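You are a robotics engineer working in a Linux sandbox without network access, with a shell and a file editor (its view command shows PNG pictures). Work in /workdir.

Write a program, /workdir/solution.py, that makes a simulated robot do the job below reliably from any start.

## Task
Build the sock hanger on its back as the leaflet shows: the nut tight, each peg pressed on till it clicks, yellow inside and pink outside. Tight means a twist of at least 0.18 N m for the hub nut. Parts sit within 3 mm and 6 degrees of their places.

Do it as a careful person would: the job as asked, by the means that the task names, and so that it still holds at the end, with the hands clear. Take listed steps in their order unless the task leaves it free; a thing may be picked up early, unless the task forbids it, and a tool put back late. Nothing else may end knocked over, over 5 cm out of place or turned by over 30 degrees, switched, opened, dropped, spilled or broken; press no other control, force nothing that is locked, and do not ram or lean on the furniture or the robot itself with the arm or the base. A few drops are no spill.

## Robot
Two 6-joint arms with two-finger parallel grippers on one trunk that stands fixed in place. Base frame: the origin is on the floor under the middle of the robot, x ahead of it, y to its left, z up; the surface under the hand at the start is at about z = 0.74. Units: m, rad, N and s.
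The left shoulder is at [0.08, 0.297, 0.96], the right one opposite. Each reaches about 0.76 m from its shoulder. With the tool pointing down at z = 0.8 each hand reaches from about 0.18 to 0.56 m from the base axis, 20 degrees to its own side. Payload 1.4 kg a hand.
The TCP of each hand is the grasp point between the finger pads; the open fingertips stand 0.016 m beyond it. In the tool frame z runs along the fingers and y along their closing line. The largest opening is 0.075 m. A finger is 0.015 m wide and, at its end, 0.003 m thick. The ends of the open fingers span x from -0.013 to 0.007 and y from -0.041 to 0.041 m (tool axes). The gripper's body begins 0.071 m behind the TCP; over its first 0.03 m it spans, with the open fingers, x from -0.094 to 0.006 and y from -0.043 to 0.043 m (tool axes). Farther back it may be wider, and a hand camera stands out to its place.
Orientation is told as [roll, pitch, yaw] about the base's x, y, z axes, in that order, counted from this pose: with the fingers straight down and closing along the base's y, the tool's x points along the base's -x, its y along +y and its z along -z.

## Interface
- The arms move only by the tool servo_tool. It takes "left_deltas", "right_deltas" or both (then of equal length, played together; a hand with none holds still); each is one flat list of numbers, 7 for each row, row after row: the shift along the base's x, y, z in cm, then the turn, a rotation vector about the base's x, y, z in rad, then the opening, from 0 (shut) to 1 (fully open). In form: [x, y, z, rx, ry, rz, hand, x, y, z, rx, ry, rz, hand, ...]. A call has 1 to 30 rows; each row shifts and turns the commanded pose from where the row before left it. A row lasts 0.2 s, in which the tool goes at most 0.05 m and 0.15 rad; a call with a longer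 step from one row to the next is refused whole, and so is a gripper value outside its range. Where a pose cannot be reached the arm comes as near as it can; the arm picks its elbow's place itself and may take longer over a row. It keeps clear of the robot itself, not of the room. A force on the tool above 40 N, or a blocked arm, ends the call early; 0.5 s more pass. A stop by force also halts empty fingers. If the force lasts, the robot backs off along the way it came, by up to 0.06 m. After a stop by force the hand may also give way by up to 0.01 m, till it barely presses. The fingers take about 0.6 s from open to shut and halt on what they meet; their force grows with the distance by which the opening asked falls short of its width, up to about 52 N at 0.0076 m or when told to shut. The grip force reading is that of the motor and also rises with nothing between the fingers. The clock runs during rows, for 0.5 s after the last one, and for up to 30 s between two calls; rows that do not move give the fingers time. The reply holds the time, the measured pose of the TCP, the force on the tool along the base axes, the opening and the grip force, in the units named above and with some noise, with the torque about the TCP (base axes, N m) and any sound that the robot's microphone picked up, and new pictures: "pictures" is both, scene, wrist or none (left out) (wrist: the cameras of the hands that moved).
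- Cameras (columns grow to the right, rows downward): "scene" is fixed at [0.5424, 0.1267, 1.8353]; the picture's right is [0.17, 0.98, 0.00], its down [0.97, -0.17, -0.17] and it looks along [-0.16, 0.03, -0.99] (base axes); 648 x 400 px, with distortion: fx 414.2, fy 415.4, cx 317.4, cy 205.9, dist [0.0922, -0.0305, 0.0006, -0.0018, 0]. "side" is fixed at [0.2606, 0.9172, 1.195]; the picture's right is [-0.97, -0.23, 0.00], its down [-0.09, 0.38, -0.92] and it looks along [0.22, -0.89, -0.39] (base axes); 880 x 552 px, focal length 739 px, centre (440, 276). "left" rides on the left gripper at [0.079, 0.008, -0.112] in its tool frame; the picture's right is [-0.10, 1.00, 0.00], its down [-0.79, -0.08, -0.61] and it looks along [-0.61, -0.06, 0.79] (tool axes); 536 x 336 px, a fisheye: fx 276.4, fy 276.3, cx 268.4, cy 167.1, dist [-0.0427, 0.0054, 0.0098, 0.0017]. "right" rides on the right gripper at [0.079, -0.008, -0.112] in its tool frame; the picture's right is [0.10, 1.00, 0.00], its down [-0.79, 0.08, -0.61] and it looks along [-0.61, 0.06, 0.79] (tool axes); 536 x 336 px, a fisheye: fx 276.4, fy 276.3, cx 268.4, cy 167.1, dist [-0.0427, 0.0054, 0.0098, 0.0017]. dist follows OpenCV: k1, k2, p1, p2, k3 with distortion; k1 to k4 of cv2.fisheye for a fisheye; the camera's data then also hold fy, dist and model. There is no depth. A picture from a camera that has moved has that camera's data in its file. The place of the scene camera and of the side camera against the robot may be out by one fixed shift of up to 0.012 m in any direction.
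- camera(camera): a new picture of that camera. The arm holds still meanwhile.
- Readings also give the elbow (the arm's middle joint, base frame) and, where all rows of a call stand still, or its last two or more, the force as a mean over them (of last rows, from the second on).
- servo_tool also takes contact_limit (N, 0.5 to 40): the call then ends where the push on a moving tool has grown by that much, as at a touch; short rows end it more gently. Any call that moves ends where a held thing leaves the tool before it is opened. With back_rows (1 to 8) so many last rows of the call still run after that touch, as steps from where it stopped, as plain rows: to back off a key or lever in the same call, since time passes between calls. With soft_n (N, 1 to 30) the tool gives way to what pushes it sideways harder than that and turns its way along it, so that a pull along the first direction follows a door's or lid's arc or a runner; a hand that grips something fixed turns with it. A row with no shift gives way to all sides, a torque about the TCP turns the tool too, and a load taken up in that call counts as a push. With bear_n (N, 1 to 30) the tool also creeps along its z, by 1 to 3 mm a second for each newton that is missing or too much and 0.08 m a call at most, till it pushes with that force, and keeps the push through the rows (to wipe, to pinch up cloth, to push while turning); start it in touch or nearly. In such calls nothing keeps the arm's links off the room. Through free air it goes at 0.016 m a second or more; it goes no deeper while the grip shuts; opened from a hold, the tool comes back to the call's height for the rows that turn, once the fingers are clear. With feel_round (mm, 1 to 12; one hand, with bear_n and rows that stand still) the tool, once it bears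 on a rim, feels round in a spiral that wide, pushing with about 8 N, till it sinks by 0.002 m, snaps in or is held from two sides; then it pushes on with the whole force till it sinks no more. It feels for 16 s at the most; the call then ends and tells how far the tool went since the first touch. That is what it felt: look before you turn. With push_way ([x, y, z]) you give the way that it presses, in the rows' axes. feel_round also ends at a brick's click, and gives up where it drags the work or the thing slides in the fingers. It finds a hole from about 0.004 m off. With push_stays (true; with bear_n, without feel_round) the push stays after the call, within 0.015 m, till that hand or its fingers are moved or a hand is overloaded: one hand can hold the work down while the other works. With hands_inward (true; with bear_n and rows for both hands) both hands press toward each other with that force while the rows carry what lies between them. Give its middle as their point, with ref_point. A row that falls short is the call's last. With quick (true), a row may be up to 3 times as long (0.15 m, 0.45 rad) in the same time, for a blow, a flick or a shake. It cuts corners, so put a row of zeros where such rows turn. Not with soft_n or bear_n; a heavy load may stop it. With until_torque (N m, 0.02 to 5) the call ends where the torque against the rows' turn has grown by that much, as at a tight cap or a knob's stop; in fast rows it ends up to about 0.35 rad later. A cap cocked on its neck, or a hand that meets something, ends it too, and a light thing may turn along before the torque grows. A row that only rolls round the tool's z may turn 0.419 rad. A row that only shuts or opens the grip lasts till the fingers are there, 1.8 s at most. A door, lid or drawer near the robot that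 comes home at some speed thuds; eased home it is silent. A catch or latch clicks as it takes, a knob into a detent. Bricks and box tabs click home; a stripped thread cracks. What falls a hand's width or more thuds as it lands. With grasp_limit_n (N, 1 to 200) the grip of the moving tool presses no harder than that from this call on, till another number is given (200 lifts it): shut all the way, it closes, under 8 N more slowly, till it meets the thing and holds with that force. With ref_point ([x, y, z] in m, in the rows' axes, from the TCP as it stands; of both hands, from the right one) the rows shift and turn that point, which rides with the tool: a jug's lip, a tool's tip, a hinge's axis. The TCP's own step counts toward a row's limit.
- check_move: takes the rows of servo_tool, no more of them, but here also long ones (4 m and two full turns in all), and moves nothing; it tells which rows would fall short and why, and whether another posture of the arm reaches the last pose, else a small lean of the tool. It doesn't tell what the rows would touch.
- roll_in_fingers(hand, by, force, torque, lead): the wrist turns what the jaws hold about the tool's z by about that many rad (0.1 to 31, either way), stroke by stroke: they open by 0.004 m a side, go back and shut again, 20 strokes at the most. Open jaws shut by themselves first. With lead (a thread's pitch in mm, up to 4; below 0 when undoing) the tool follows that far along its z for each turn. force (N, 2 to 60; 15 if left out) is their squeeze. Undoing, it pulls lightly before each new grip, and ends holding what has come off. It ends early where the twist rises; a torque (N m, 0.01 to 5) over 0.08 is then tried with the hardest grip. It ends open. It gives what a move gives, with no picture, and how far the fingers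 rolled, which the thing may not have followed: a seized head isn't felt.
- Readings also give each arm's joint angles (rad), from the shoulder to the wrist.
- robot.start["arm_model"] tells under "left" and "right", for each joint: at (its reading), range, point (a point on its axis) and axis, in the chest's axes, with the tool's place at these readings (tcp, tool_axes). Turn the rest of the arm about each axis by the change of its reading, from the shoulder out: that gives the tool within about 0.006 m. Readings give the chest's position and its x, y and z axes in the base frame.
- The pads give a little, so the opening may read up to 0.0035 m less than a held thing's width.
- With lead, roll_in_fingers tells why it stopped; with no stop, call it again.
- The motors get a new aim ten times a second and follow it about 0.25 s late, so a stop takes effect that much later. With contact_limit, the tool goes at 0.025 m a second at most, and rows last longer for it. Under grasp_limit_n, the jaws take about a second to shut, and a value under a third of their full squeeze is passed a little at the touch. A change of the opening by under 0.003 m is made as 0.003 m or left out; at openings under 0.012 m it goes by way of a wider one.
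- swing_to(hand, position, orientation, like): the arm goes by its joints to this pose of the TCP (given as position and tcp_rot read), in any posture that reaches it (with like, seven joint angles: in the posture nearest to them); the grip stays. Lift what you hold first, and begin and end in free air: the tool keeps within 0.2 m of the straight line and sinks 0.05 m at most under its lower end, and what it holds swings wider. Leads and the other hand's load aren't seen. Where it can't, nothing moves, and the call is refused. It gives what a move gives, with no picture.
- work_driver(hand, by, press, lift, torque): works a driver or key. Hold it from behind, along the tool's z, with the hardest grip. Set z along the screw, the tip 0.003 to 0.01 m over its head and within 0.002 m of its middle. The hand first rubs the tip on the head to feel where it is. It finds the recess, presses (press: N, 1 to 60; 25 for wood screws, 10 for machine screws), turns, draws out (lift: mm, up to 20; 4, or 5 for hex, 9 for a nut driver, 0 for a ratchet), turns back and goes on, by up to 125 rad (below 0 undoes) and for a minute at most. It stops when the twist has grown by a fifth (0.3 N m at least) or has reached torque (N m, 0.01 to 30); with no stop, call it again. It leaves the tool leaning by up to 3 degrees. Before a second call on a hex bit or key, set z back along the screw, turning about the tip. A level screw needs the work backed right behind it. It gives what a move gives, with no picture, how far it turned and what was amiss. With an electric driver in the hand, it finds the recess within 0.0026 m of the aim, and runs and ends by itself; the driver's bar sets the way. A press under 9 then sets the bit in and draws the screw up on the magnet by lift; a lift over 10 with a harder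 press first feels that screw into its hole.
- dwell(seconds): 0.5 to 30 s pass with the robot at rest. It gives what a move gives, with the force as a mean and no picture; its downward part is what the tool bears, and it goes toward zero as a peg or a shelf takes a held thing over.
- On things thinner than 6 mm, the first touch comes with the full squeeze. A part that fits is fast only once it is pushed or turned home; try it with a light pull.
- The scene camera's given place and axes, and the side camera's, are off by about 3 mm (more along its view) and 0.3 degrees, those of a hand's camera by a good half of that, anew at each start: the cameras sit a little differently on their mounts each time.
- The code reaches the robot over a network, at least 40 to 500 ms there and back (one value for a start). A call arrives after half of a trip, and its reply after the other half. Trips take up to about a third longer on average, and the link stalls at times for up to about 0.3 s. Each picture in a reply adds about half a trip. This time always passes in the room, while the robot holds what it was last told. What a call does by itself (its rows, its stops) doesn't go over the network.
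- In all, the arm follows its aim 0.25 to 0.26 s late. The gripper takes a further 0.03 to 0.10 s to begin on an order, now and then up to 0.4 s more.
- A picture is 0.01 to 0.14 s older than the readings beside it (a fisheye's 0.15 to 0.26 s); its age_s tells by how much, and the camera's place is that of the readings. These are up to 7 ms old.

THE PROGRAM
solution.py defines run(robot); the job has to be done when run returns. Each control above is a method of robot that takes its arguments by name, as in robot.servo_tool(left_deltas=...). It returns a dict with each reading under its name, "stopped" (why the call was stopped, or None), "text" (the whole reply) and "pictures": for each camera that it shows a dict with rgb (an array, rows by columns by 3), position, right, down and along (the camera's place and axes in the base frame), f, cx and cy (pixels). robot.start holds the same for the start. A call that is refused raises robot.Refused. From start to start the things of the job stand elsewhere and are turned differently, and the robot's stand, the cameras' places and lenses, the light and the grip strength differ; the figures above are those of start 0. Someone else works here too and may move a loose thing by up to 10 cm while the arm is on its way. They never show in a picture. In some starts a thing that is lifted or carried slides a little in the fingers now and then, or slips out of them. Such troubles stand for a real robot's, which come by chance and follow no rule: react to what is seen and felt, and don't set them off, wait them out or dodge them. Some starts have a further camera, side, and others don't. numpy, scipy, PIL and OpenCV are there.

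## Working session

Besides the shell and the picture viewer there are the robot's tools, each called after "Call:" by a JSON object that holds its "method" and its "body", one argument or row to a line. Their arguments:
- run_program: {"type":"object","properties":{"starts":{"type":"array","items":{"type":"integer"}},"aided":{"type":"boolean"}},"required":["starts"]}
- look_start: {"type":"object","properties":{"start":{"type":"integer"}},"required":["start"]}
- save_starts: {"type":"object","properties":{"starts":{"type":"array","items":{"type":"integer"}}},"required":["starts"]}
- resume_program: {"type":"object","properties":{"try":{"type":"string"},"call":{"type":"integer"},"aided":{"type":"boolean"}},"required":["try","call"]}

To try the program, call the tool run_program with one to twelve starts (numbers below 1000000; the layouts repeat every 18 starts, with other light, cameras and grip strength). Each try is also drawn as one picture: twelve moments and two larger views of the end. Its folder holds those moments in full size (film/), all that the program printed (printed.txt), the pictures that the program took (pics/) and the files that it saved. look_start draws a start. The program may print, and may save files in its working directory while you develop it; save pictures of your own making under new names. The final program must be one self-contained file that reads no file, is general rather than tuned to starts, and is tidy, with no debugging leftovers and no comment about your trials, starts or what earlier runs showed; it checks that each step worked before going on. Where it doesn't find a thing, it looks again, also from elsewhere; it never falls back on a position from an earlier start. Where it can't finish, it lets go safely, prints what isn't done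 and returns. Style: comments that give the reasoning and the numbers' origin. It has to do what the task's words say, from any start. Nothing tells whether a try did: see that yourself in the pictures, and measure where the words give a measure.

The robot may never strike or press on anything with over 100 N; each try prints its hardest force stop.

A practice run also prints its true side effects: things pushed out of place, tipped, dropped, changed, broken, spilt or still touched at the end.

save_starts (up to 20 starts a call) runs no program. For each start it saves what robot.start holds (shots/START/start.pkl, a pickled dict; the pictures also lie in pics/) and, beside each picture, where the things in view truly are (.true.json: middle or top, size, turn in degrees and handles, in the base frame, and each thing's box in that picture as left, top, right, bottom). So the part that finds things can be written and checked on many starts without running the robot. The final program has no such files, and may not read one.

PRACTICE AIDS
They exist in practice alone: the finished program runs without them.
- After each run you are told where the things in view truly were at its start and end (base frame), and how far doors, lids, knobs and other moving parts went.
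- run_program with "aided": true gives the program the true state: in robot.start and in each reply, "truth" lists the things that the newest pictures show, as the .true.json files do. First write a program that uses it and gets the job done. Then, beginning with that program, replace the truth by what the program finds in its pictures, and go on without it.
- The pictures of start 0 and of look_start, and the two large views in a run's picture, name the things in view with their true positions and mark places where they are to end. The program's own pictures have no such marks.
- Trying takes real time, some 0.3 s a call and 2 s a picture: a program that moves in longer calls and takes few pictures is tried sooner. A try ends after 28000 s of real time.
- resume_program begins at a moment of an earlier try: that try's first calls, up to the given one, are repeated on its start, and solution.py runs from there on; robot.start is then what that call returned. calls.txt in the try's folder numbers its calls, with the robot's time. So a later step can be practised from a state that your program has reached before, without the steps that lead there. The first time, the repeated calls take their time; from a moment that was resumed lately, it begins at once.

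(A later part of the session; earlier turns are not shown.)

```bash
cd /workdir; cat src/h_job.py
```

```text
# ----------------------------------------------------------------------------------- the job

# Where each kind of part ends up on the hub, and how far above that it begins to engage.
ON_HUB = dict(
    arm=turn(Z, np.array(ARM_SLOTS) * DEG) @ pose(PIN_CIRCLE * MM * X),
    hook=pose([PIN_CIRCLE * MM * X]),
    disc=pose([HEAD_TOP * MM * Z]),
    nut=pose([(HEAD_TOP + 13) * MM * Z]))
ON_ARM = {colour: pose(np.array([x, 0, BAR_TOP]) * MM) for colour, x in STUDS.items()}
ENTRY = dict(arm=10.2 * MM, hook=10.2 * MM, disc=21.9 * MM, nut=8.9 * MM, peg=7.9 * MM)

# The room that the hanger takes up in the hub's frame, whichever way its hook points.
QUARTERS = turn(Z, np.arange(4) * np.pi / 2)
HANGER = np.vstack([SPARSE_SKINS['hub'], *carry(ON_HUB['arm'], SPARSE_SKINS['arm']),
                    *carry(QUARTERS @ ON_HUB['hook'], SPARSE_SKINS['hook'])])


class Mounting:
    """Bringing the hole of a held part onto its pin, bolt or stud."""
    GIVE = 0.15 * MM  # per newton: the arm bends by that much more than its joints tell
    TOUCH = 6         # N; well over the joints' friction, and too little to turn a part in the grip
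    # A pin finds its hole from about 1 mm off. These are the aims of one try after another, in mm
    # along the line of sight, where a picture says the least, and across it.
    AIMS = [(0, 0)] * 3 + [(1.2, 0), (-1.2, 0), (0, 1.2), (0, -1.2), (2.2, 0), (-2.2, 0)]
    # Under a touch a peg sinks by 2 mm, a nut by 3.5 mm and the others all the way. From half of
    # that on, the pin is in the hole.
    SUNK = dict(peg=1 * MM, nut=1.8 * MM, arm=5 * MM, hook=5 * MM, disc=5 * MM)

    def __init__(self, job, part, carrier, seat):
        self.job, self.part, self.carrier, self.seat = job, part, carrier, seat
        self.hand, self.entry, self.clicked = part.carrier, ENTRY[part.kind], False

    def tool(self, gap):
        """The tool's pose with the hole that far above the pin's top."""
        return raised(self.carrier.where() @ self.seat, self.entry + gap) @ inverse(self.part.T)

    def depth(self):
        """How far the hole is below the pin's top while the hand presses."""
        height = (inverse(self.carrier.where() @ self.seat) @ self.part.where())[2, 3]
        return self.entry - height - self.GIVE * max(0, self.hand.force[2])

    def sight(self):
        """The way from the camera to the hole, in the tool's axes."""
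        return unit(self.part.T[:3, 3] - Hand.CAMERA)

    def approach(self):
        job, hand, above = self.job, self.hand, self.tool(0.035)
        # The fingers hide what is right below them, so the first look is from farther back.
        ahead = carry(inverse(above), self.carrier.where()[:3, 3])[0]
        back = pose(-unit(above[:3, 0] * [1, 1, 0]) * np.clip(0.01 - ahead, 0, 0.07)) @ above
        back = raised(back, np.arange(0, 0.12, 0.01))
        job.go(hand, back[Relief(job.world).clear(back, job.bulk(hand), 0.015).argmax()])
        fits = job.look_at_load(self.part)
        if not any(fits[part].good for part in job.world.hanger() if part in fits):
            raise Mishap('the hanger is not clearly seen')
        job.go(hand, self.tool(0.035))
        self.look_closely()

    def look_closely(self):
        self.job.settle(self.hand, self.tool(8 * MM), 2.5 * MM, self.part.T[:3, 3], pace=0.008)
        self.job.look_at_load(self.part)

    def touch(self, along, across):
        """Lowers the hole onto the pin, or that many mm off it. Returns how deep it gets."""
        ahead = unit(self.hand.T[:3, :3] @ self.sight() * [1, 1, 0])
        T = pose((along * ahead + across * np.cross(Z, ahead)) * MM) @ self.tool(3.5 * MM)
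        self.job.settle(self.hand, T, np.array([0.6, 0.6, 2]) * MM, self.part.T[:3, 3], tries=8)
        self.press(self.TOUCH)
        return self.depth()

    def press(self, force, rest=10):
        self.job.world.jolt(1, 1)
        reply = self.job.press(self.hand, force, rest)
        self.clicked |= any(sound in reply.get('heard', '') for sound in ('snap', 'click'))

    def rest_on_pin(self):
        """Takes in that the part rests on the pin's top.

        A picture leaves open how far along the line of sight the hole is; the height settles that.
        """
        at, sight = self.part.where()[:3, 3], np.r_[self.sight(), 0, 0, 0]
        self.part.loosen(np.outer(sight, sight) * (1.5 * MM) ** 2)
        G = (self.part.jacobian(at) - self.carrier.jacobian(at))[2:3]
        information = np.array([[(0.3 * MM) ** -2]])
        self.job.world.state.correct(G, information, information @ [self.depth()])

    def draw_back(self):
        """Lifts the part off and looks again, since each touch may shift the light hanger."""
        rise = max(0, self.depth()) + 8 * MM
        self.job.settle(self.hand, raised(self.hand.T, rise), 4 * MM, pace=0.005)
        self.look_closely()

    def click_on(self):
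        """A peg takes about 15 N; from 27 N on it slides in the fingers."""
        for force in (19, 26):
            if not self.clicked:
                self.press(force, 12)
        return self.clicked

    def engage(self):
        """Tries till the pin is in the hole, and a peg has clicked."""
        self.approach()
        # So slight a sinking can be told only after a touch beside the hole has given the height.
        kind = self.part.kind
        gauged = kind not in ('nut', 'peg')
        for k, (along, across) in enumerate(self.AIMS):
            depth = self.touch(along, across if gauged else 4.5 * (-1) ** k)
            if self.clicked:
                return
            if gauged and depth > self.SUNK[kind]:
                if kind != 'peg' or (depth < 4.5 * MM and self.click_on()):
                    return
            elif abs(depth) < 4.5 * MM:  # else it has met something other than the pin's top
                self.rest_on_pin()
                gauged = True
            self.draw_back()
        raise Mishap(f'the {self.part} does not go on')


class Screwing:
    """Running the nut down its bolt and tightening it, half a turn at a stroke."""
    # The wrist's friction adds up to 0.1 N m to the reading, so twice the 0.18 N m is asked for.
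    # The nut slips in the fingers at about 0.55 N m, before its thread is harmed.
    TORQUE = 0.37
    # Pressed on the mat with 20 N, the hub stands still, and the other hand needn't hold it.
    PUSH = dict(bear_n=20, push_way=[0, 0, -1])
    STEP = 20 * DEG     # between the headings of the nut's grips
    TRAVEL = 5.6 * MM   # from where the thread begins to the seat, at 1 mm a turn

    def __init__(self, job, nut):
        """Picks the hand and the grip from which the wrist can turn far and freely."""
        self.job, self.nut, grips = job, nut, GRIPS['nut']
        relief, options = Relief(job.world, nut), []
        for hand in job.hands:
            costs = relief.grip_costs(hand, grips, self.centre()).reshape(len(grips.LEANS), -1)
            for steps in range(3, 11):
                worst = np.max([np.roll(costs, k, 1) for k in range(steps + 1)], 0)
                worst += 3 * np.abs(grips.LEANS[:, None]) + 25 / steps
                options.append((worst.min(), hand, grips.T[worst.argmin()], steps * self.STEP))
        cost, self.hand, self.grip, self.angle = min(options, key=lambda option: option[0])
        if not np.isfinite(cost):
            raise Mishap('no hand can turn the nut')

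    def centre(self):
        return pose(self.nut.where()[:3, 3])

    def run_down(self):
        """Turns till two strokes running end on the twist, the second of them almost at once."""
        stopped = False
        for _ in range(int(60 / self.angle)):
            angle = self.stroke()
            if stopped and angle is not None and angle < 0.7:
                return
            stopped = angle is not None
        raise Mishap('the nut does not get tight')

    def ease(self):
        """Undoes it by half a turn, which frees the parts below it."""
        for _ in range(int(np.ceil(3.3 / self.angle))):
            self.stroke(undo=True)

    def stroke(self, undo=False):
        """Grips, turns and lets go. Returns how far it got if the twist stopped it, else None."""
        job, hand, nut = self.job, self.hand, self.nut
        grip = turn(Z, -self.angle * undo) @ self.grip
        hand.opening = 0.055
        job.go(hand, raised(self.centre() @ grip, 0.018))
        if not job.look(hand)[nut].good:
            raise Mishap('the nut is not clearly seen')
        job.settle(hand, self.centre() @ grip, MM)
        job.shut_on(hand, nut, GRIPS['nut'].width[0])
        hand.play([], 4, **self.PUSH)
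        before, angle = hand.T, -self.angle if undo else self.angle  # clockwise from above
        reply = hand.play(hand.steps_round(nut.middle(), -angle),
                          until_torque=1 if undo else self.TORQUE, **self.PUSH)
        angle = angle / 2 - wrap(heading(hand.T @ inverse(before)) + angle / 2)
        job.world.jolt(2, 2)
        nut.T[2, 3] = max(nut.T[2, 3] - angle / (2 * np.pi) * MM, nut.seat[2, 3])
        nut.loosen(spread([0, 0, 0.5], 0))
        job.let_go(hand, height=0.01)
        return angle if 'torque' in (reply['stopped'] or '') else None


class Job(Worker):
    """The leaflet's steps."""
    PATIENCE = 20  # moves without one more part on the hanger; a mishap counts twice
    DETOUR = 6     # from this cost on, a part is first laid down elsewhere and gripped anew
    SEATED = spread([0.3, 0.3, 0.1], [0.1, 0.1, 1.5])
    # The arms have 3 degrees of play in their slots, and stay as the nut clamps them. At 2.7
    # degrees an arm's middle is 3 mm off. Turning the nut draws the hub a little ahead of them,
    # so they are set that much ahead.
    CROOKED, LEAD = 2.2 * DEG, -1.3 * DEG

    def __init__(self, robot):
        super().__init__(robot)
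        self.hub, self.station = self.world.hub, None
        self.tight = False
        self.corrections = 0  # how often the nut was eased to set the arms straight

    def loose(self, kind=None, colour=None):
        return [part for part in self.world.known() if part.carrier is None
                and kind in (None, part.kind) and colour in (None, part.colour)]

    def mounted(self, kind):
        return [part for part in self.world.hanger() if part.kind == kind]

    def choose_station(self):
        """The place for the hub at which the hands best reach the nut and the studs.

        The arms lie diagonally, so that the mat is under each stud when its peg is pressed on.
        """
        x, y = (a.ravel() for a in np.meshgrid((-0.018, 0, 0.018), np.arange(-0.12, 0.121, 0.02)))
        places = self.world.mat.T @ pose(np.c_[x, y, 0 * x])
        stations = places[:, None] @ QUARTERS

        def costs(part, targets):
            grips, targets = GRIPS[part.kind], targets[..., None, :, :] @ SPINS[part.kind]
            return np.min([(reach_cost(hand, part.where() @ grips.T) + grips.cost + grips.unfit
                            + reach_cost(hand, targets[..., None, :, :] @ grips.T)).min((-1, -2))
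                           for hand in self.hands], 0)

        total, outline = np.zeros(len(places)), cKDTree(HANGER[:, :2])
        for k, T in enumerate(places):
            turning = T @ ON_HUB['nut'] @ SPINS['nut'] @ pose(0.02 * Z, DOWN)
            total[k] = 3 * min(13, *(np.sort(reach_cost(hand, turning))[3] for hand in self.hands))
            for colour, stud in ON_ARM.items():  # for a stud out of reach the hanger is turned
                table = np.array([costs(peg, T @ ON_HUB['arm'] @ stud)
                                  for peg in self.loose('peg', colour)]).clip(0, 2.5)
                total[k] += 0.5 * table[linear_sum_assignment(table)].sum()
        for part in self.loose():
            points = carry(inverse(places) @ part.where(), SPARSE_SKINS[part.kind][::3])
            gap = outline.query(points[..., :2])[0].min(1)
            if part.kind == 'peg':  # it stays on its holder pin till its turn comes
                total += 50 * ramp(gap, 0.05, 0.015) ** 2
            elif part is not self.hub:
                total += 0.7 * (gap < 0.015)
        total = (total[:, None] + costs(self.hub, stations).clip(0, 5)
                 + costs(self.loose('hook')[0], stations @ ON_HUB['hook']).clip(0, 4))
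        self.station = stations.reshape(-1, 4, 4)[total.argmin()]

    def kept_free(self):
        """Points all over the hanger's place, and over the hanger if it is elsewhere."""
        begun = len(self.world.hanger()) > 1
        return np.vstack([carry(self.station, HANGER), carry(self.hub.where(), HANGER) if begun else HANGER[:0]])

    def in_the_way(self, part, target):
        """The loose parts that lie where this one, or the fingers round it, are to go."""
        outline = cKDTree(carry(target, SPARSE_SKINS[part.kind])[:, :2])
        return [other for other in self.loose() if other not in (part, self.hub) and other.kind != 'peg'
                and outline.query(carry(other.where(), SPARSE_SKINS[other.kind])[:, :2])[0].min() < 0.016]

    def move_aside(self, part, target=None):
        """Lays a part down outside the hanger's place; if a target is given, handy for that."""
        relief, grips = Relief(self.world, part), GRIPS[part.kind]
        spots = relief.free_spots(part.kind, self.kept_free(), 70)
        costs = 2 * np.linalg.norm(carry(spots, part.solid.middle) - part.middle(), axis=1)
        if target is not None:
            costs += np.min([(relief.grip_costs(hand, grips, spots) + grips.cost
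                              + relief.mount_costs(hand, part.kind, target)).min(1)
                             for hand in self.hands], 0)
        if part.kind == 'arm' and tilt(part.T) > 1:
            # An arm on its side is held by top and bottom, and the gripper can't lie flat on the
            # table. So it is set on an edge, from which it drops upright if under 37 degrees.
            spots = spots @ turn(X, np.sign(part.T[2, 1]) * 30 * DEG)
            spots = raised(self.world.set_down(part.solid, spots), 6 * MM)
        plan = Plan(relief, part, spots, costs)
        if not np.isfinite(plan.cost):
            raise Mishap(f'the {part} is out of reach')
        if self.take(plan):
            self.put_down(plan.target)

    def fetch(self, part, target):
        """One move toward having the part in a hand that can take it to the target.

        Returns the plan once it is held; before that the way is cleared, or the part is laid
        down where it can be taken in a better grip.
        """
        blocking = self.in_the_way(part, target)
        moving = blocking[0] if blocking else part
        self.inspect(moving)
        if moving.T is None or self.world.missing():
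            return None
        if blocking:
            return self.move_aside(moving)
        plan = Plan(Relief(self.world, part), part, target @ SPINS[part.kind],
                    grip_costs=GRIPS[part.kind].unfit)
        # How high a leaning part lies isn't known well enough to bring its hole over a pin.
        if plan.cost >= self.DETOUR or self.world.may_lean(part, part.T):
            return self.move_aside(part, target)
        return plan if self.take(plan) else None

    def place_hub(self):
        if len(self.world.hanger()) > 1:
            return True
        if self.station is None:
            self.choose_station()
        miss = twist_between(self.hub.where(), self.station, self.hub.middle())
        if np.linalg.norm(miss[:2]) < 6 * MM and abs(miss[5]) < 3 * DEG:
            return True
        if self.fetch(self.hub, self.station):
            self.put_down(self.station)
        return False

    def free_seats(self, kind, colour):
        """Each free place for such a part, as (carrier, pose on it)."""
        parts = self.world.known()
        seats = ([(arm, ON_ARM[colour]) for arm in parts if arm.kind == 'arm'] if kind == 'peg'
                 else [(self.hub, T) for T in ON_HUB[kind]])
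        return [(carrier, T) for carrier, T in seats if not any(
            part.carrier is carrier and np.allclose(part.seat[:3, 3], T[:3, 3]) for part in parts)]

    def share_out(self, kind, colour):
        """Pairs the loose parts with the free seats at the least cost: (cost, part, carrier, seat)."""
        parts, seats, relief = self.loose(kind, colour), self.free_seats(kind, colour), Relief(self.world)
        picks = np.array([[own.pick_costs(hand, part) for hand in self.hands]
                          for part, own in ((part, Relief(self.world, part)) for part in parts)])
        mounts = np.array([[relief.mount_costs(hand, kind, carrier.where() @ seat)
                            for hand in self.hands] for carrier, seat in seats])
        table = np.minimum((picks[:, None] + mounts).min((2, 3)),
                           self.DETOUR * np.where(np.isfinite(mounts).any((1, 2)), 1, 2))
        return [(table[i, j], parts[i], *seats[j]) for i, j in zip(*linear_sum_assignment(table))]

    def turn_hanger(self, colour):
        """Turns the hanger by its nut if that brings studs into reach. Returns whether it does."""
        here, stations, costs = self.hub.T, self.station @ QUARTERS, []
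        for self.hub.T in (*stations, here):
            costs.append(sum(pair[0] for pair in self.share_out('peg', colour)))
        gains, nut = costs[-1] - np.array(costs[:-1]), self.mounted('nut')[0]
        plan = Plan(Relief(self.world, nut), nut, stations @ nut.T, np.where(gains > 2, -gains, np.inf))
        if np.isfinite(plan.cost) and self.take(plan):
            self.put_down(plan.target)
        return np.isfinite(plan.cost)

    def mount_next(self, kind, colour):
        """One move toward having all such parts on, the easiest first. Returns whether they are."""
        if not self.free_seats(kind, colour):
            return True
        cost, part, carrier, seat = min(self.share_out(kind, colour), key=lambda pair: (
            len(self.in_the_way(pair[1], pair[2].where() @ pair[3])), pair[0]))
        if kind == 'peg' and cost >= self.DETOUR and self.turn_hanger(colour):
            return False
        plan = self.fetch(part, carrier.where() @ seat)
        if plan:
            self.mount(part, carrier, seat @ SPINS[kind][plan.index])
        return False

    def mount(self, part, carrier, seat):
        hand, mounting = part.carrier, Mounting(self, part, carrier, seat)
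        mounting.engage()
        if part.kind == 'nut':  # a first turn makes the thread catch before the nut is let go
            hand.play(hand.steps_round(part.middle(), -0.8), 1, bear_n=10, push_way=[0, 0, -1])
            self.tight = False
        elif part.kind != 'peg':
            mounting.press(mounting.TOUCH)
        part.seat = seat
        part.put(raised(seat, Screwing.TRAVEL * (part.kind == 'nut')), self.SEATED, carrier)
        self.let_go(hand)
        self.confirm(part, self.look_back(hand))

    def confirm(self, part, fits):
        """Makes sure that a part shows in its place, in that picture or else from another side."""
        for yaw in (0.6, -0.6, 0, None):
            if part in fits and fits[part].good:
                return
            if yaw is not None:
                self.world.jolt(3, 3)
                fits = self.look_at(part.middle(), 0.25, yaw=yaw)
        self.world.forget(part)
        raise Mishap(f'the {part} has not stayed on')

    def swings(self):
        """For each arm, the angle by which it stands off the middle of its slot."""
        return {arm: heading(inverse(arm.seat) @ arm.T) for arm in self.mounted('arm')}

    def straighten(self, arm):
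        """Closes the fingers round an arm's proper place, but so loosely that they only swing it."""
        grips, relief = FAR_GRIPS, Relief(self.world, arm)
        costs = np.array([relief.grip_costs(hand, grips, arm.where()) + grips.cost
                          for hand in self.hands])
        if not np.isfinite(costs.min()):
            return
        k, number = np.unravel_index(costs.argmin(), costs.shape)
        hand, grip = self.hands[k], grips.T[number]
        hand.opening = Hand.FULL_OPENING
        self.go(hand, raised(arm.where() @ grip, 0.03))
        self.look(hand)
        # The fingers stop 1 mm short on each side, so they aim that much past the place.
        past = pose(MM * np.sign(self.LEAD - self.swings()[arm]) * Y)
        T = self.hub.where() @ arm.seat @ turn(Z, self.LEAD) @ past @ grip
        hand.opening = grips.width[number] + 0.028
        self.settle(hand, raised(T, 0.018), 2 * MM)
        self.settle(hand, T, 1.2 * MM)
        hand.opening = grips.width[number] + 2 * MM
        self.move(hand, [], rest=2)
        self.let_go(hand)
        arm.T = arm.T @ turn(Z, (self.LEAD - self.swings()[arm]) / 2)  # it may not have followed
        arm.loosen(spread(0, [0, 0, 2.5]), arm.T[:3, 3])
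        self.world.jolt(1.5, 1.5)
        self.look_back(hand)

    def tighten(self):
        """One go at having the nut tight with the arms straight. Returns whether it is."""
        if self.tight:
            return True
        nut = self.mounted('nut')[0]
        screwing = Screwing(self, nut)
        screwing.run_down()
        self.look_at(self.hub.middle(), 0.3)
        if nut.T[2, 3] > nut.seat[2, 3] + 2.5 * MM:
            screwing.ease()
            raise Mishap('the nut is stuck above its seat')
        crooked = np.abs(list(self.swings().values())).max() > self.CROOKED
        self.tight = not crooked or self.corrections == 2
        if not self.tight:
            self.corrections += 1
            screwing.ease()
            for arm, swing in self.swings().items():
                if abs(swing - self.LEAD) > 1.7 * DEG:
                    self.straighten(arm)
        return False

    def look_over(self):
        """Makes sure that all pegs are still on; the other parts are clamped by the nut."""
        fits = self.look_at(self.hub.middle(), 0.3)
        for peg in self.mounted('peg'):
            self.confirm(peg, fits)
        return True

    def retire(self):
        """Frees the hand that is at work, putting down what it holds, and draws it up."""
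        hand = self.active
        if hand is None:
            return
        part, rise = self.held(hand), np.clip(0.89 - hand.T[2, 3], 0, 0.04)
        if part is None:
            return self.let_go(hand, rise)
        self.settle(hand, raised(hand.T, rise), 0.01)
        relief, target = Relief(self.world), self.plan.origin
        if part is self.plan.part:  # the hanger goes back where it was
            spots = relief.free_spots(part.kind, self.kept_free(), 200)
            costs = relief.grip_costs(hand, GRIPS[part.kind], spots)[:, self.plan.number]
            costs += 4 * np.linalg.norm(carry(spots, part.solid.middle) - part.middle(), axis=1)
            if np.isfinite(costs).any():
                target = spots[costs.argmin()]
        self.put_down(target)

    def build(self):
        """Always works on the leaflet's first unfinished step. Returns the steps left undone."""
        steps = [('lay the hub on the mat', self.place_hub),
                 ('put in the four arms', lambda: self.mount_next('arm', 'white')),
                 ('put in the hook', lambda: self.mount_next('hook', 'teal')),
                 ('put on the clamp disc', lambda: self.mount_next('disc', 'white')),
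                 ('put on the nut', lambda: self.mount_next('nut', 'red')),
                 ('tighten the nut', self.tighten),
                 ('press on the yellow pegs', lambda: self.mount_next('peg', 'yellow')),
                 ('press on the pink pegs', lambda: self.mount_next('peg', 'pink')),
                 ('look the hanger over', self.look_over)]
        done, progress, patience, upset = 0, 0, self.PATIENCE, False
        while done < len(steps) and patience > 0:
            try:
                if upset:
                    self.retire()
                    if len(self.world.hanger()) > 1:
                        self.look_at(self.hub.middle(), 0.3)
                upset = False
                if not self.world.surveyed:
                    self.survey()
                self.find_missing()
                for done, (_, step) in enumerate(steps):
                    if not step():
                        break
                else:
                    done = len(steps)
            except (Mishap, self.robot.Refused) as mishap:
                print(f'Trying again, since {mishap}.')
                upset, patience = True, patience - 1
                if self.plan:
                    self.plan.spoil()
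            patience -= 1
            if len(self.world.hanger()) > progress:
                progress, patience = len(self.world.hanger()), self.PATIENCE
        return [name for name, _ in steps[done:]]

    def leave(self):
        """Lets go of everything and takes the hands clear."""
        for action in (self.retire, self.park):
            try:
                action()
            except (Mishap, self.robot.Refused) as mishap:
                print(f'While leaving, {mishap}.')


def run(robot):
    job = Job(robot)
    try:
        undone = job.build()
    finally:
        job.leave()
    print('Not done: ' + '; '.join(undone) + '.' if undone else 'The sock hanger is built.')
```

```bash
cd /workdir; cat src/g_skills.py src/f_plan.py
```

```text
# -------------------------------------------------------------------- looking, taking and putting

class Worker:
    """What the hands can do with any part."""
    CLOSE_LOOK = 0.21  # from here the longest part just fits in above the fingers

    def __init__(self, robot):
        self.robot, self.world = robot, World(robot)
        self.hands, self.active, self.plan = self.world.hands, None, None

    def held(self, hand):
        return next((part for part in self.world.known() if part.carrier is hand), None)

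    def bulk(self, hand):
        """Points all over a gripper and what it carries, in the tool's frame."""
        return np.vstack([gripper_points(max(hand.opening, hand.width))] + [
            carry(inverse(hand.T) @ part.where(), SPARSE_SKINS[part.kind])
            for part in self.world.known() if part.holder() is hand])

    def move(self, hand, steps, rest=0, **options):
        """Plays rows that should meet nothing unforeseen."""
        reply = hand.play(steps, rest, **options)
        self.check_grip(hand)
        if reply['stopped']:
            raise Mishap(f'the {hand.name} arm was stopped: {reply["stopped"]}')
        return reply

    def check_grip(self, hand):
        part = self.held(hand)
        if part and hand.width < 7 * MM:  # the thinnest grip reads 10 mm
            self.world.drop(part)
            raise Mishap(f'the {part} slipped out')

    def settle(self, hand, T, within=2 * MM, at=np.zeros(3), pace=0.015, tries=5):
        """Goes straight to a pose, then corrects till that point of the tool is near enough.

        The joints stick and then jump by about 1 mm, so full corrections would overshoot.
        """
        for _ in range(tries):
            miss = carry(T, at) - carry(hand.T, at)
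            if (np.linalg.norm(miss / within) < 1
                    and np.linalg.norm(rotvec(T[:3, :3] @ hand.T[:3, :3].T)) < DEG):
                return
            self.move(hand, hand.steps_to(T, pace) * (1 if np.linalg.norm(miss) > 2.5 * MM else 0.6))
        if np.linalg.norm((carry(T, at) - carry(hand.T, at)) / (within + 4 * MM)) > 1:
            raise Mishap(f'the {hand.name} arm falls short')

    def go(self, hand, T):
        """Goes through free air to a pose, with the other arm out of the way."""
        if self.active not in (None, hand):
            self.park()
        self.active = hand
        self.move(hand, hand.steps_along(*Relief(self.world).route(hand, T, self.bulk(hand))))

    def park(self):
        if self.active:
            self.go(self.active, self.active.parked)
        self.active = None

    def look(self, hand):
        reply = self.move(hand, [], rest=1, pictures='wrist')
        return self.world.see(View(reply['pictures'][hand.name]), hand)

    def look_at(self, spot, distance, hands=None, yaw=0):
        """Looks at a spot from about that far, if a free hand can get there."""
        # 17 degrees off the tool's axis is the middle of what the fingers leave of the picture.
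        ahead = Hand.CAMERA + distance * (rot(-17 * DEG * Y) @ Z)
        yaws, leans = np.meshgrid(np.arange(-1.2, 1.21, 0.2), np.arange(-0.15, 0.7, 0.1))
        T = (pose(spot) @ turn(Z, yaws.ravel()) @ turn(-Y, leans.ravel()) @ pose(R=DOWN)
             @ pose(-ahead))
        relief, points = Relief(self.world), gripper_points(Hand.FULL_OPENING)
        wish = np.where(relief.clear(T, points, 0.015), 0.5 * np.abs(yaws.ravel() - yaw), np.inf)
        options = [(reach_cost(hand, T, 0) + wish + 0.3 * (hand is not self.active), hand)
                   for hand in hands or self.hands if not self.held(hand)]
        costs, hand = min(options, key=lambda option: option[0].min())
        if np.isfinite(costs.min()):
            hand.opening = Hand.FULL_OPENING
            self.go(hand, T[costs.argmin()])
            return self.look(hand)
        return {}

    def survey(self):
        """Finds the mat from overhead, then lets each hand look over its half of it.

        Seeing the same things from several sides also shows each arm's errors.
        """
        for hand in self.hands:  # they start well above the table
            path = np.linspace(hand.q, hand.solve(hand.parked)[0], 150)
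            self.move(hand, hand.steps_along(path))
        for _ in range(3):
            view = View(self.robot.camera(camera='scene')['pictures']['scene'])
            if self.world.find_mat(view):
                break
        else:
            raise Mishap('the mat is not to be seen')
        self.world.note_bare_ground(view)
        for hand in self.hands:
            for x, y, yaw in ((-0.08, 0.3, 0.2), (0.1, 0.33, 0.3), (0.1, 0.1, -0.55), (-0.11, 0.1, 0)):
                self.look_at(self.world.mat.T[:3, 3] + [x, y * hand.side, 0], 0.31, [hand],
                             yaw * hand.side)
        self.world.surveyed = True

    def find_missing(self):
        """Looks all over the table, first where they were last seen, till all parts are known."""
        world = self.world
        for yaw in (0, 0.7, -0.7):
            spots = [world.mat.T[:3, 3] + [x, y, 0] for x in (-0.18, -0.06, 0.06, 0.18)
                     for y in np.arange(-0.4, 0.41, 0.16)]
            spots += [np.r_[spot[:2], MAT_TOP] for spot in world.last_seen.values()]
            while spots and world.missing():
                # Most promising is what has shown neither bare ground nor a known thing.
                strange = ~world.bare & (Relief(world).wide < MAT_TOP + MM) & world.on_table()
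                promise = np.array([strange[np.linalg.norm(GRID - spot, axis=2) < 0.1].mean()
                                    for spot in spots])
                if world.missing()[0] in world.last_seen:
                    promise -= np.linalg.norm(spots - world.last_seen[world.missing()[0]], axis=1)
                self.look_at(spots.pop(promise.argmax()), 0.27, yaw=yaw)
        if world.missing():
            raise Mishap('not to be found: ' + ', '.join(f'{c} {k}' for k, c in world.missing()))

    def inspect(self, part):
        """Makes sure from close by how a part lies."""
        for yaw in (0, 0.7):
            if part.T is not None and part.clearest < 0.8 / self.CLOSE_LOOK:
                self.look_at(part.middle(), self.CLOSE_LOOK, yaw=yaw)

    def shut_on(self, hand, part, width):
        hand.opening = 0
        self.move(hand, [], rest=1)
        if abs(hand.width + MM - width) > 3 * MM:  # the pads give by about 1 mm
            part.clearest = 0
            raise Mishap(f'the fingers shut to {hand.width / MM:.0f} mm on the {part}')

    def take(self, plan):
        """Picks a part up, and with a mounted one the hanger.

        Returns False, with nothing touched, if it turns out to lie otherwise.
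        """
        self.plan, hand, part = plan, plan.hand, plan.part
        load = self.world.hub if part.carrier else part
        planned, hand.opening = part.where() @ plan.grip, Hand.FULL_OPENING
        self.go(hand, raised(planned, HOVER))
        load.loosen(self.world.doubt(load, load.T, 2, 2))  # so the close looks count the most
        for height in (0.018, 0):  # a look from each level, since the part may be moved meanwhile
            fit = self.look(hand).get(part)
            if part.T is None:
                return False
            T = part.where() @ plan.grip
            change = twist_between(planned, T, planned[:3, 3])
            if np.linalg.norm(change[:3]) > 0.012 or np.linalg.norm(change[3:]) > 15 * DEG:
                return False
            if height and not fit.good:
                part.clearest = 0
                raise Mishap(f'the {part} is not clearly seen')
            hand.opening = plan.width + Grips.ROOM
            self.settle(hand, raised(T, height), 1.2 * MM)
        self.shut_on(hand, part, plan.width)
        # The fingers centre the part and turn its faces to theirs; the rest stays as it was seen.
        gripped = inverse(part.where() @ plan.grip) @ load.where()
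        load.give_to(hand)
        load.loosen(spread([0.5, 2, 0.5], [2, 1, 3]), np.zeros(3))
        load.tie(gripped, spread([10, 0.4, 10], [1, 20, 1]), np.zeros(3))
        self.settle(hand, raised(hand.T, 0.025), 6 * MM, pace=0.01)
        return True

    def look_at_load(self, part):
        """Looks at a held part, which may have slid in the fingers, and at what is below it."""
        fits = self.look(part.carrier)
        if not fits[part].good:
            raise Mishap(f'the {part} is not clearly seen in the fingers')
        return fits

    def let_go(self, hand, height=0.04):
        """Opens just wide enough to clear the part, and draws up between the pads' planes."""
        hand.opening = min(hand.width + 12 * MM, Hand.FULL_OPENING)
        rise = hand.T[:3, 1] * hand.T[2, 1]  # where one finger is below the other, it is to stay put
        hand.play([np.r_[3 * MM * rise, 0, 0, 0]] * 2)
        self.settle(hand, pose(height * unit(Z - rise)) @ hand.T, 0.008)

    def press(self, hand, force, rest):
        """Pushes straight down. The robot may end such a call by itself, which is no mishap."""
        reply = hand.play([], rest, bear_n=force, push_way=[0, 0, -1])
        self.check_grip(hand)
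        return reply

    def look_back(self, hand):
        """Looks at what the hand has just left, with the fingers out of the picture's middle."""
        hand.opening = Hand.FULL_OPENING
        self.move(hand, [], rest=1)
        return self.look(hand)

    def put_down(self, target):
        """Lays down what was last taken. It may have slid in the fingers, so the way is felt."""
        hand = self.plan.hand
        self.go(hand, raised(target, 0.035) @ self.plan.grip)
        self.press(hand, 3, 20)
        load = self.held(hand)
        load.give_to(None)
        self.world.lay(load, 3, 4)
        self.let_go(hand)
        self.look_back(hand)


# ---------------------------------------------------------------------------------- planning

HOVER = 0.05  # a part is taken and put from straight above, through this height
SKINS = {kind: SOLIDS[kind].skin(1.5) for kind, _ in KIT}
SPARSE_SKINS = {kind: SOLIDS[kind].skin(5) for kind, _ in KIT}

# The gripper's body, the wrist behind it, and the camera on its stalk.
BODY_POINTS = Solid([block(-94, 8, 45, -101, -66), cylinder(38, -200, -101, 12, -44),
                     block(0, 62, 15, -140, -105), block(62, 108, 28, -145, -100)]).skin(12)
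FINGER_POINTS = Solid(finger_pieces(1, 0), spacing=4).points


def gripper_points(opening):
    finger = FINGER_POINTS + Y * opening / 2
    return np.vstack([finger, finger * [1, -1, 1], BODY_POINTS])


class Grips:
    """The tool's poses, in a part's frame, that hold it well; each with its width and a cost."""
    LEANS = np.arange(-0.9, 0.91, 0.15)  # about the closing line, so the pads stay on the faces
    ROOM = 14 * MM                       # the fingers come down this much wider than the part

    def __init__(self, *families, steepest=0.5):
        rows = []
        for frame, x, z, headings, width, cost in families:
            for lean in self.LEANS:
                # The fingertip is 14 mm wide; its lower corner is to reach down to z.
                tip = pose([0, 0, (z + 7 * abs(np.sin(lean))) * MM], rot(lean * Y) @ DOWN)
                rows += [(frame @ pose(x * MM * X) @ T @ tip @ pose(-16 * MM * Z), width * MM, cost, lean)
                         for T in turn(Z, np.array(headings) * DEG)]
        self.T, self.width, self.cost, leans = map(np.array, zip(*rows))
        # The wrist is soft: a tool that leans by 30 degrees skates off what it presses down on.
        # Such grips serve to fetch a part, but not to mount it.
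        self.unfit = np.where(np.abs(leans) > steepest, np.inf, 0)


# Bars are held near the hole, which then hardly moves if they turn in the fingers, and best with
# the hole toward the camera, which then looks steeply down on hole and pin.
ACROSS, ANY_WAY = (0, 180), range(0, 360, 20)
GRIPS = dict(
    hub=Grips((UPRIGHT, 0, 6, ANY_WAY, 16, 0), steepest=1),
    arm=Grips(*[(UPRIGHT, x, 3, [way], 12.7, cost + way / 360) for way in ACROSS
                for x, cost in ((34, 0), (50, 0.5), (90, 2))],
              *[(pose(BAR_TOP / 2 * MM * Z) @ turn(X, a * DEG), 50, -1, ACROSS, BAR_TOP, 0)
                for a in (90, -90)]),
    hook=Grips(*[(UPRIGHT, 29.5, 6, [way], 12.7, way / 360) for way in ACROSS]),
    disc=Grips((UPRIGHT, 0, 4.5, ANY_WAY, 29.4, 0)),
    nut=Grips((UPRIGHT, 0, 3, ANY_WAY, 25.6, 0)),
    peg=Grips((UPRIGHT, 0, 38, ACROSS, 10.8, 0), (UPRIGHT, 0, 38, (90, 270), 14.3, 0),
              steepest=0.35))

# Where the fingers close round an arm to swing it on its pin: the farther out, the more exactly.
FAR_GRIPS = Grips((UPRIGHT, 112, 4, ACROSS, 12.7, 0), (UPRIGHT, 85, 4, ACROSS, 12.7, 0.5))

# The turns about its own upright axis that leave a part the same.
SPINS = {kind: turn(Z, np.arange(n) * 2 * np.pi / n)
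         for kind, n in dict(hub=1, arm=1, hook=1, disc=18, nut=18, peg=2).items()}


def cells(points):
    k = np.rint((points[..., :2] - GRID[0, 0, :2]) / CELL).astype(int)
    return np.clip(k[..., 0], 0, GRID.shape[0] - 1), np.clip(k[..., 1], 0, GRID.shape[1] - 1)


def widened(heights, margin):
    size = 2 * int(margin / CELL) + 1
    return cv2.dilate(heights, cv2.getStructuringElement(cv2.MORPH_ELLIPSE, (size, size)))


def reach_cost(hand, T, rise=HOVER):
    """Low where the arm has room in all joints, there and above, and the tool is about upright."""
    room = np.minimum(hand.solve(T)[1], hand.solve(raised(T, rise))[1])
    return np.where(room > 0.02, 0.1 / (np.abs(room) + 0.05) + 2 * (1 + T[..., 2, 2]), np.inf)


class Relief:
    """How high things stand, as the world is now: the ground, bulky things and the parts."""

    def __init__(self, world, but=None):
        self.world = world
        self.ground = np.float32(world.ground(GRID))
        parts = np.zeros_like(self.ground)
        for part in world.known():
            if part is not but and not part.holder():
                points = carry(part.where(), SKINS[part.kind])
                np.maximum.at(parts, cells(points), np.float32(points[:, 2]))
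        # Beyond the mat's middle, what is neither bare nor small is the leaflet's easel, which
        # rises at 55 degrees, or the basket, whose rim is 8 cm up.
        covered = ~world.bare & (world.off_mat(GRID) > 0) & (GRID[..., 0] > world.mat.T[0, 3])
        covered &= distance_to(parts > 0) * CELL > 0.012
        depth = distance_to(distance_to(distance_to(~covered) * CELL > 0.04) * CELL > 0.04) * CELL
        bulky = np.where(depth > 0, TABLE_TOP + np.clip(0.03 + 1.6 * depth, 0.08, 0.33), 0)
        # The beam that the arms stand on, with the 3 cm that the robot keeps off it by itself.
        beam = 0.865 * (GRID[..., 0] < 0.175) * (np.abs(GRID[..., 1]) < 0.47)
        self.things = np.float32(np.max([parts, bulky, beam], 0))
        self.tight, self.wide = (np.maximum(self.ground, widened(self.things, margin))
                                 for margin in (4 * MM, 14 * MM))

    def grip_costs(self, hand, grips, poses):
        """For each pose of a part and each grip, the cost of having the hand there."""
        T = poses[..., None, :, :] @ grips.T
        costs = reach_cost(hand, T)
        for width in np.unique(grips.width):
            some = np.isfinite(costs) & (grips.width == width)
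            points = gripper_points(width + Grips.ROOM)
            costs[some] += np.concatenate([self._crowding(carry(chunk, points)) for chunk
                                           in np.array_split(T[some], 1 + some.sum() // 300)])
        return costs

    def pick_costs(self, hand, part):
        grips = GRIPS[part.kind]
        return self.grip_costs(hand, grips, part.where()) + grips.cost + part.spoilt[hand]

    def mount_costs(self, hand, kind, target):
        """For each grip, the cost of mounting such a part there, turned as suits best."""
        return self.grip_costs(hand, GRIPS[kind], target @ SPINS[kind]).min(0) + GRIPS[kind].unfit

    def _crowding(self, points):
        at, z = cells(points), points[..., 2]
        near = (z < np.where(self.wide[at] > MAT_TOP + MM, self.wide[at] + 0.008, 0)).any(-1)
        return np.where((z < self.tight[at] - MM).any(-1), np.inf, 0.7 * near)

    def clear(self, T, points, margin):
        points = carry(T, points)
        return (points[..., 2] > self.wide[cells(points)] + margin).all(-1)

    def route(self, hand, T, points):
        """A path of the joints to a pose: straight up as far as need be, across, and down."""
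        def line(a, b):
            return np.linspace(a, b, int(np.abs(b - a).max() / 0.012) + 2)

        for vias in ([], [hand.home]):
            for level in np.arange(0.78, 1.05, 0.02):
                up, down = (hand.solve(raised(end, np.linspace(0, max(0, level - end[2, 3]), 30)))[0]
                            for end in (hand.T, T))
                corners = [up[-1], *vias, down[-1]]
                across = np.vstack([line(a, b) for a, b in zip(corners, corners[1:])])
                if self.clear(hand.tool_at(across[::2]), points, 0.015).all():
                    return [up, across, down[::-1]]
        raise Mishap('there is no free way for the hand')

    def free_spots(self, kind, keep_off, count):
        """Places where a part can lie flat, on the mat or the table, with room for the fingers."""
        x, y, angle = np.random.default_rng(1).uniform(-1, 1, (3, 12000))
        centres = self.world.mat.T[:3, 3] + np.c_[0.2 * x - 0.06, 0.4 * y, 0 * x]
        T = pose(centres) @ turn(Z, np.pi * angle) @ pose(-SOLIDS[kind].middle * [1, 1, 0])
        points = carry(T, SPARSE_SKINS[kind][::7])
        off = self.world.off_mat(points)
        taken = self.things > 0
        taken[cells(keep_off)] = True
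        free = distance_to(taken | ~(self.world.bare | (np.abs(self.world.off_mat(GRID)) < 0.012))) * CELL
        level = (off.max(1) < -6 * MM) | (off.min(1) > 8 * MM)
        T = T[level & (free[cells(points)].min(1) > 0.02)][:count]
        return self.world.set_down(SOLIDS[kind], T)


class Plan:
    """The cheapest hand, grip and target for moving a part in one go."""

    def __init__(self, relief, part, targets, target_costs=0, grip_costs=0):
        self.part, self.origin, self.cost, grips = part, part.where(), np.inf, GRIPS[part.kind]
        for hand in relief.world.hands:
            pick = relief.pick_costs(hand, part) + grip_costs
            if np.isfinite(pick).any() and len(targets):
                costs = pick + relief.grip_costs(hand, grips, targets)
                costs += np.reshape(target_costs, (-1, 1))
                if costs.min() < self.cost:
                    self.index, self.number = np.unravel_index(costs.argmin(), costs.shape)
                    self.cost, self.hand, self.target = costs.min(), hand, targets[self.index]
                    self.grip, self.width = grips.T[self.number], grips.width[self.number]

    def spoil(self):
        """Makes this grip, and those within about 20 degrees of it, dearer from now on."""
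        alike = np.linalg.norm(GRIPS[self.part.kind].T - self.grip, axis=(1, 2)) < 0.5
        self.part.spoilt[self.hand] += 0.7 * alike
```

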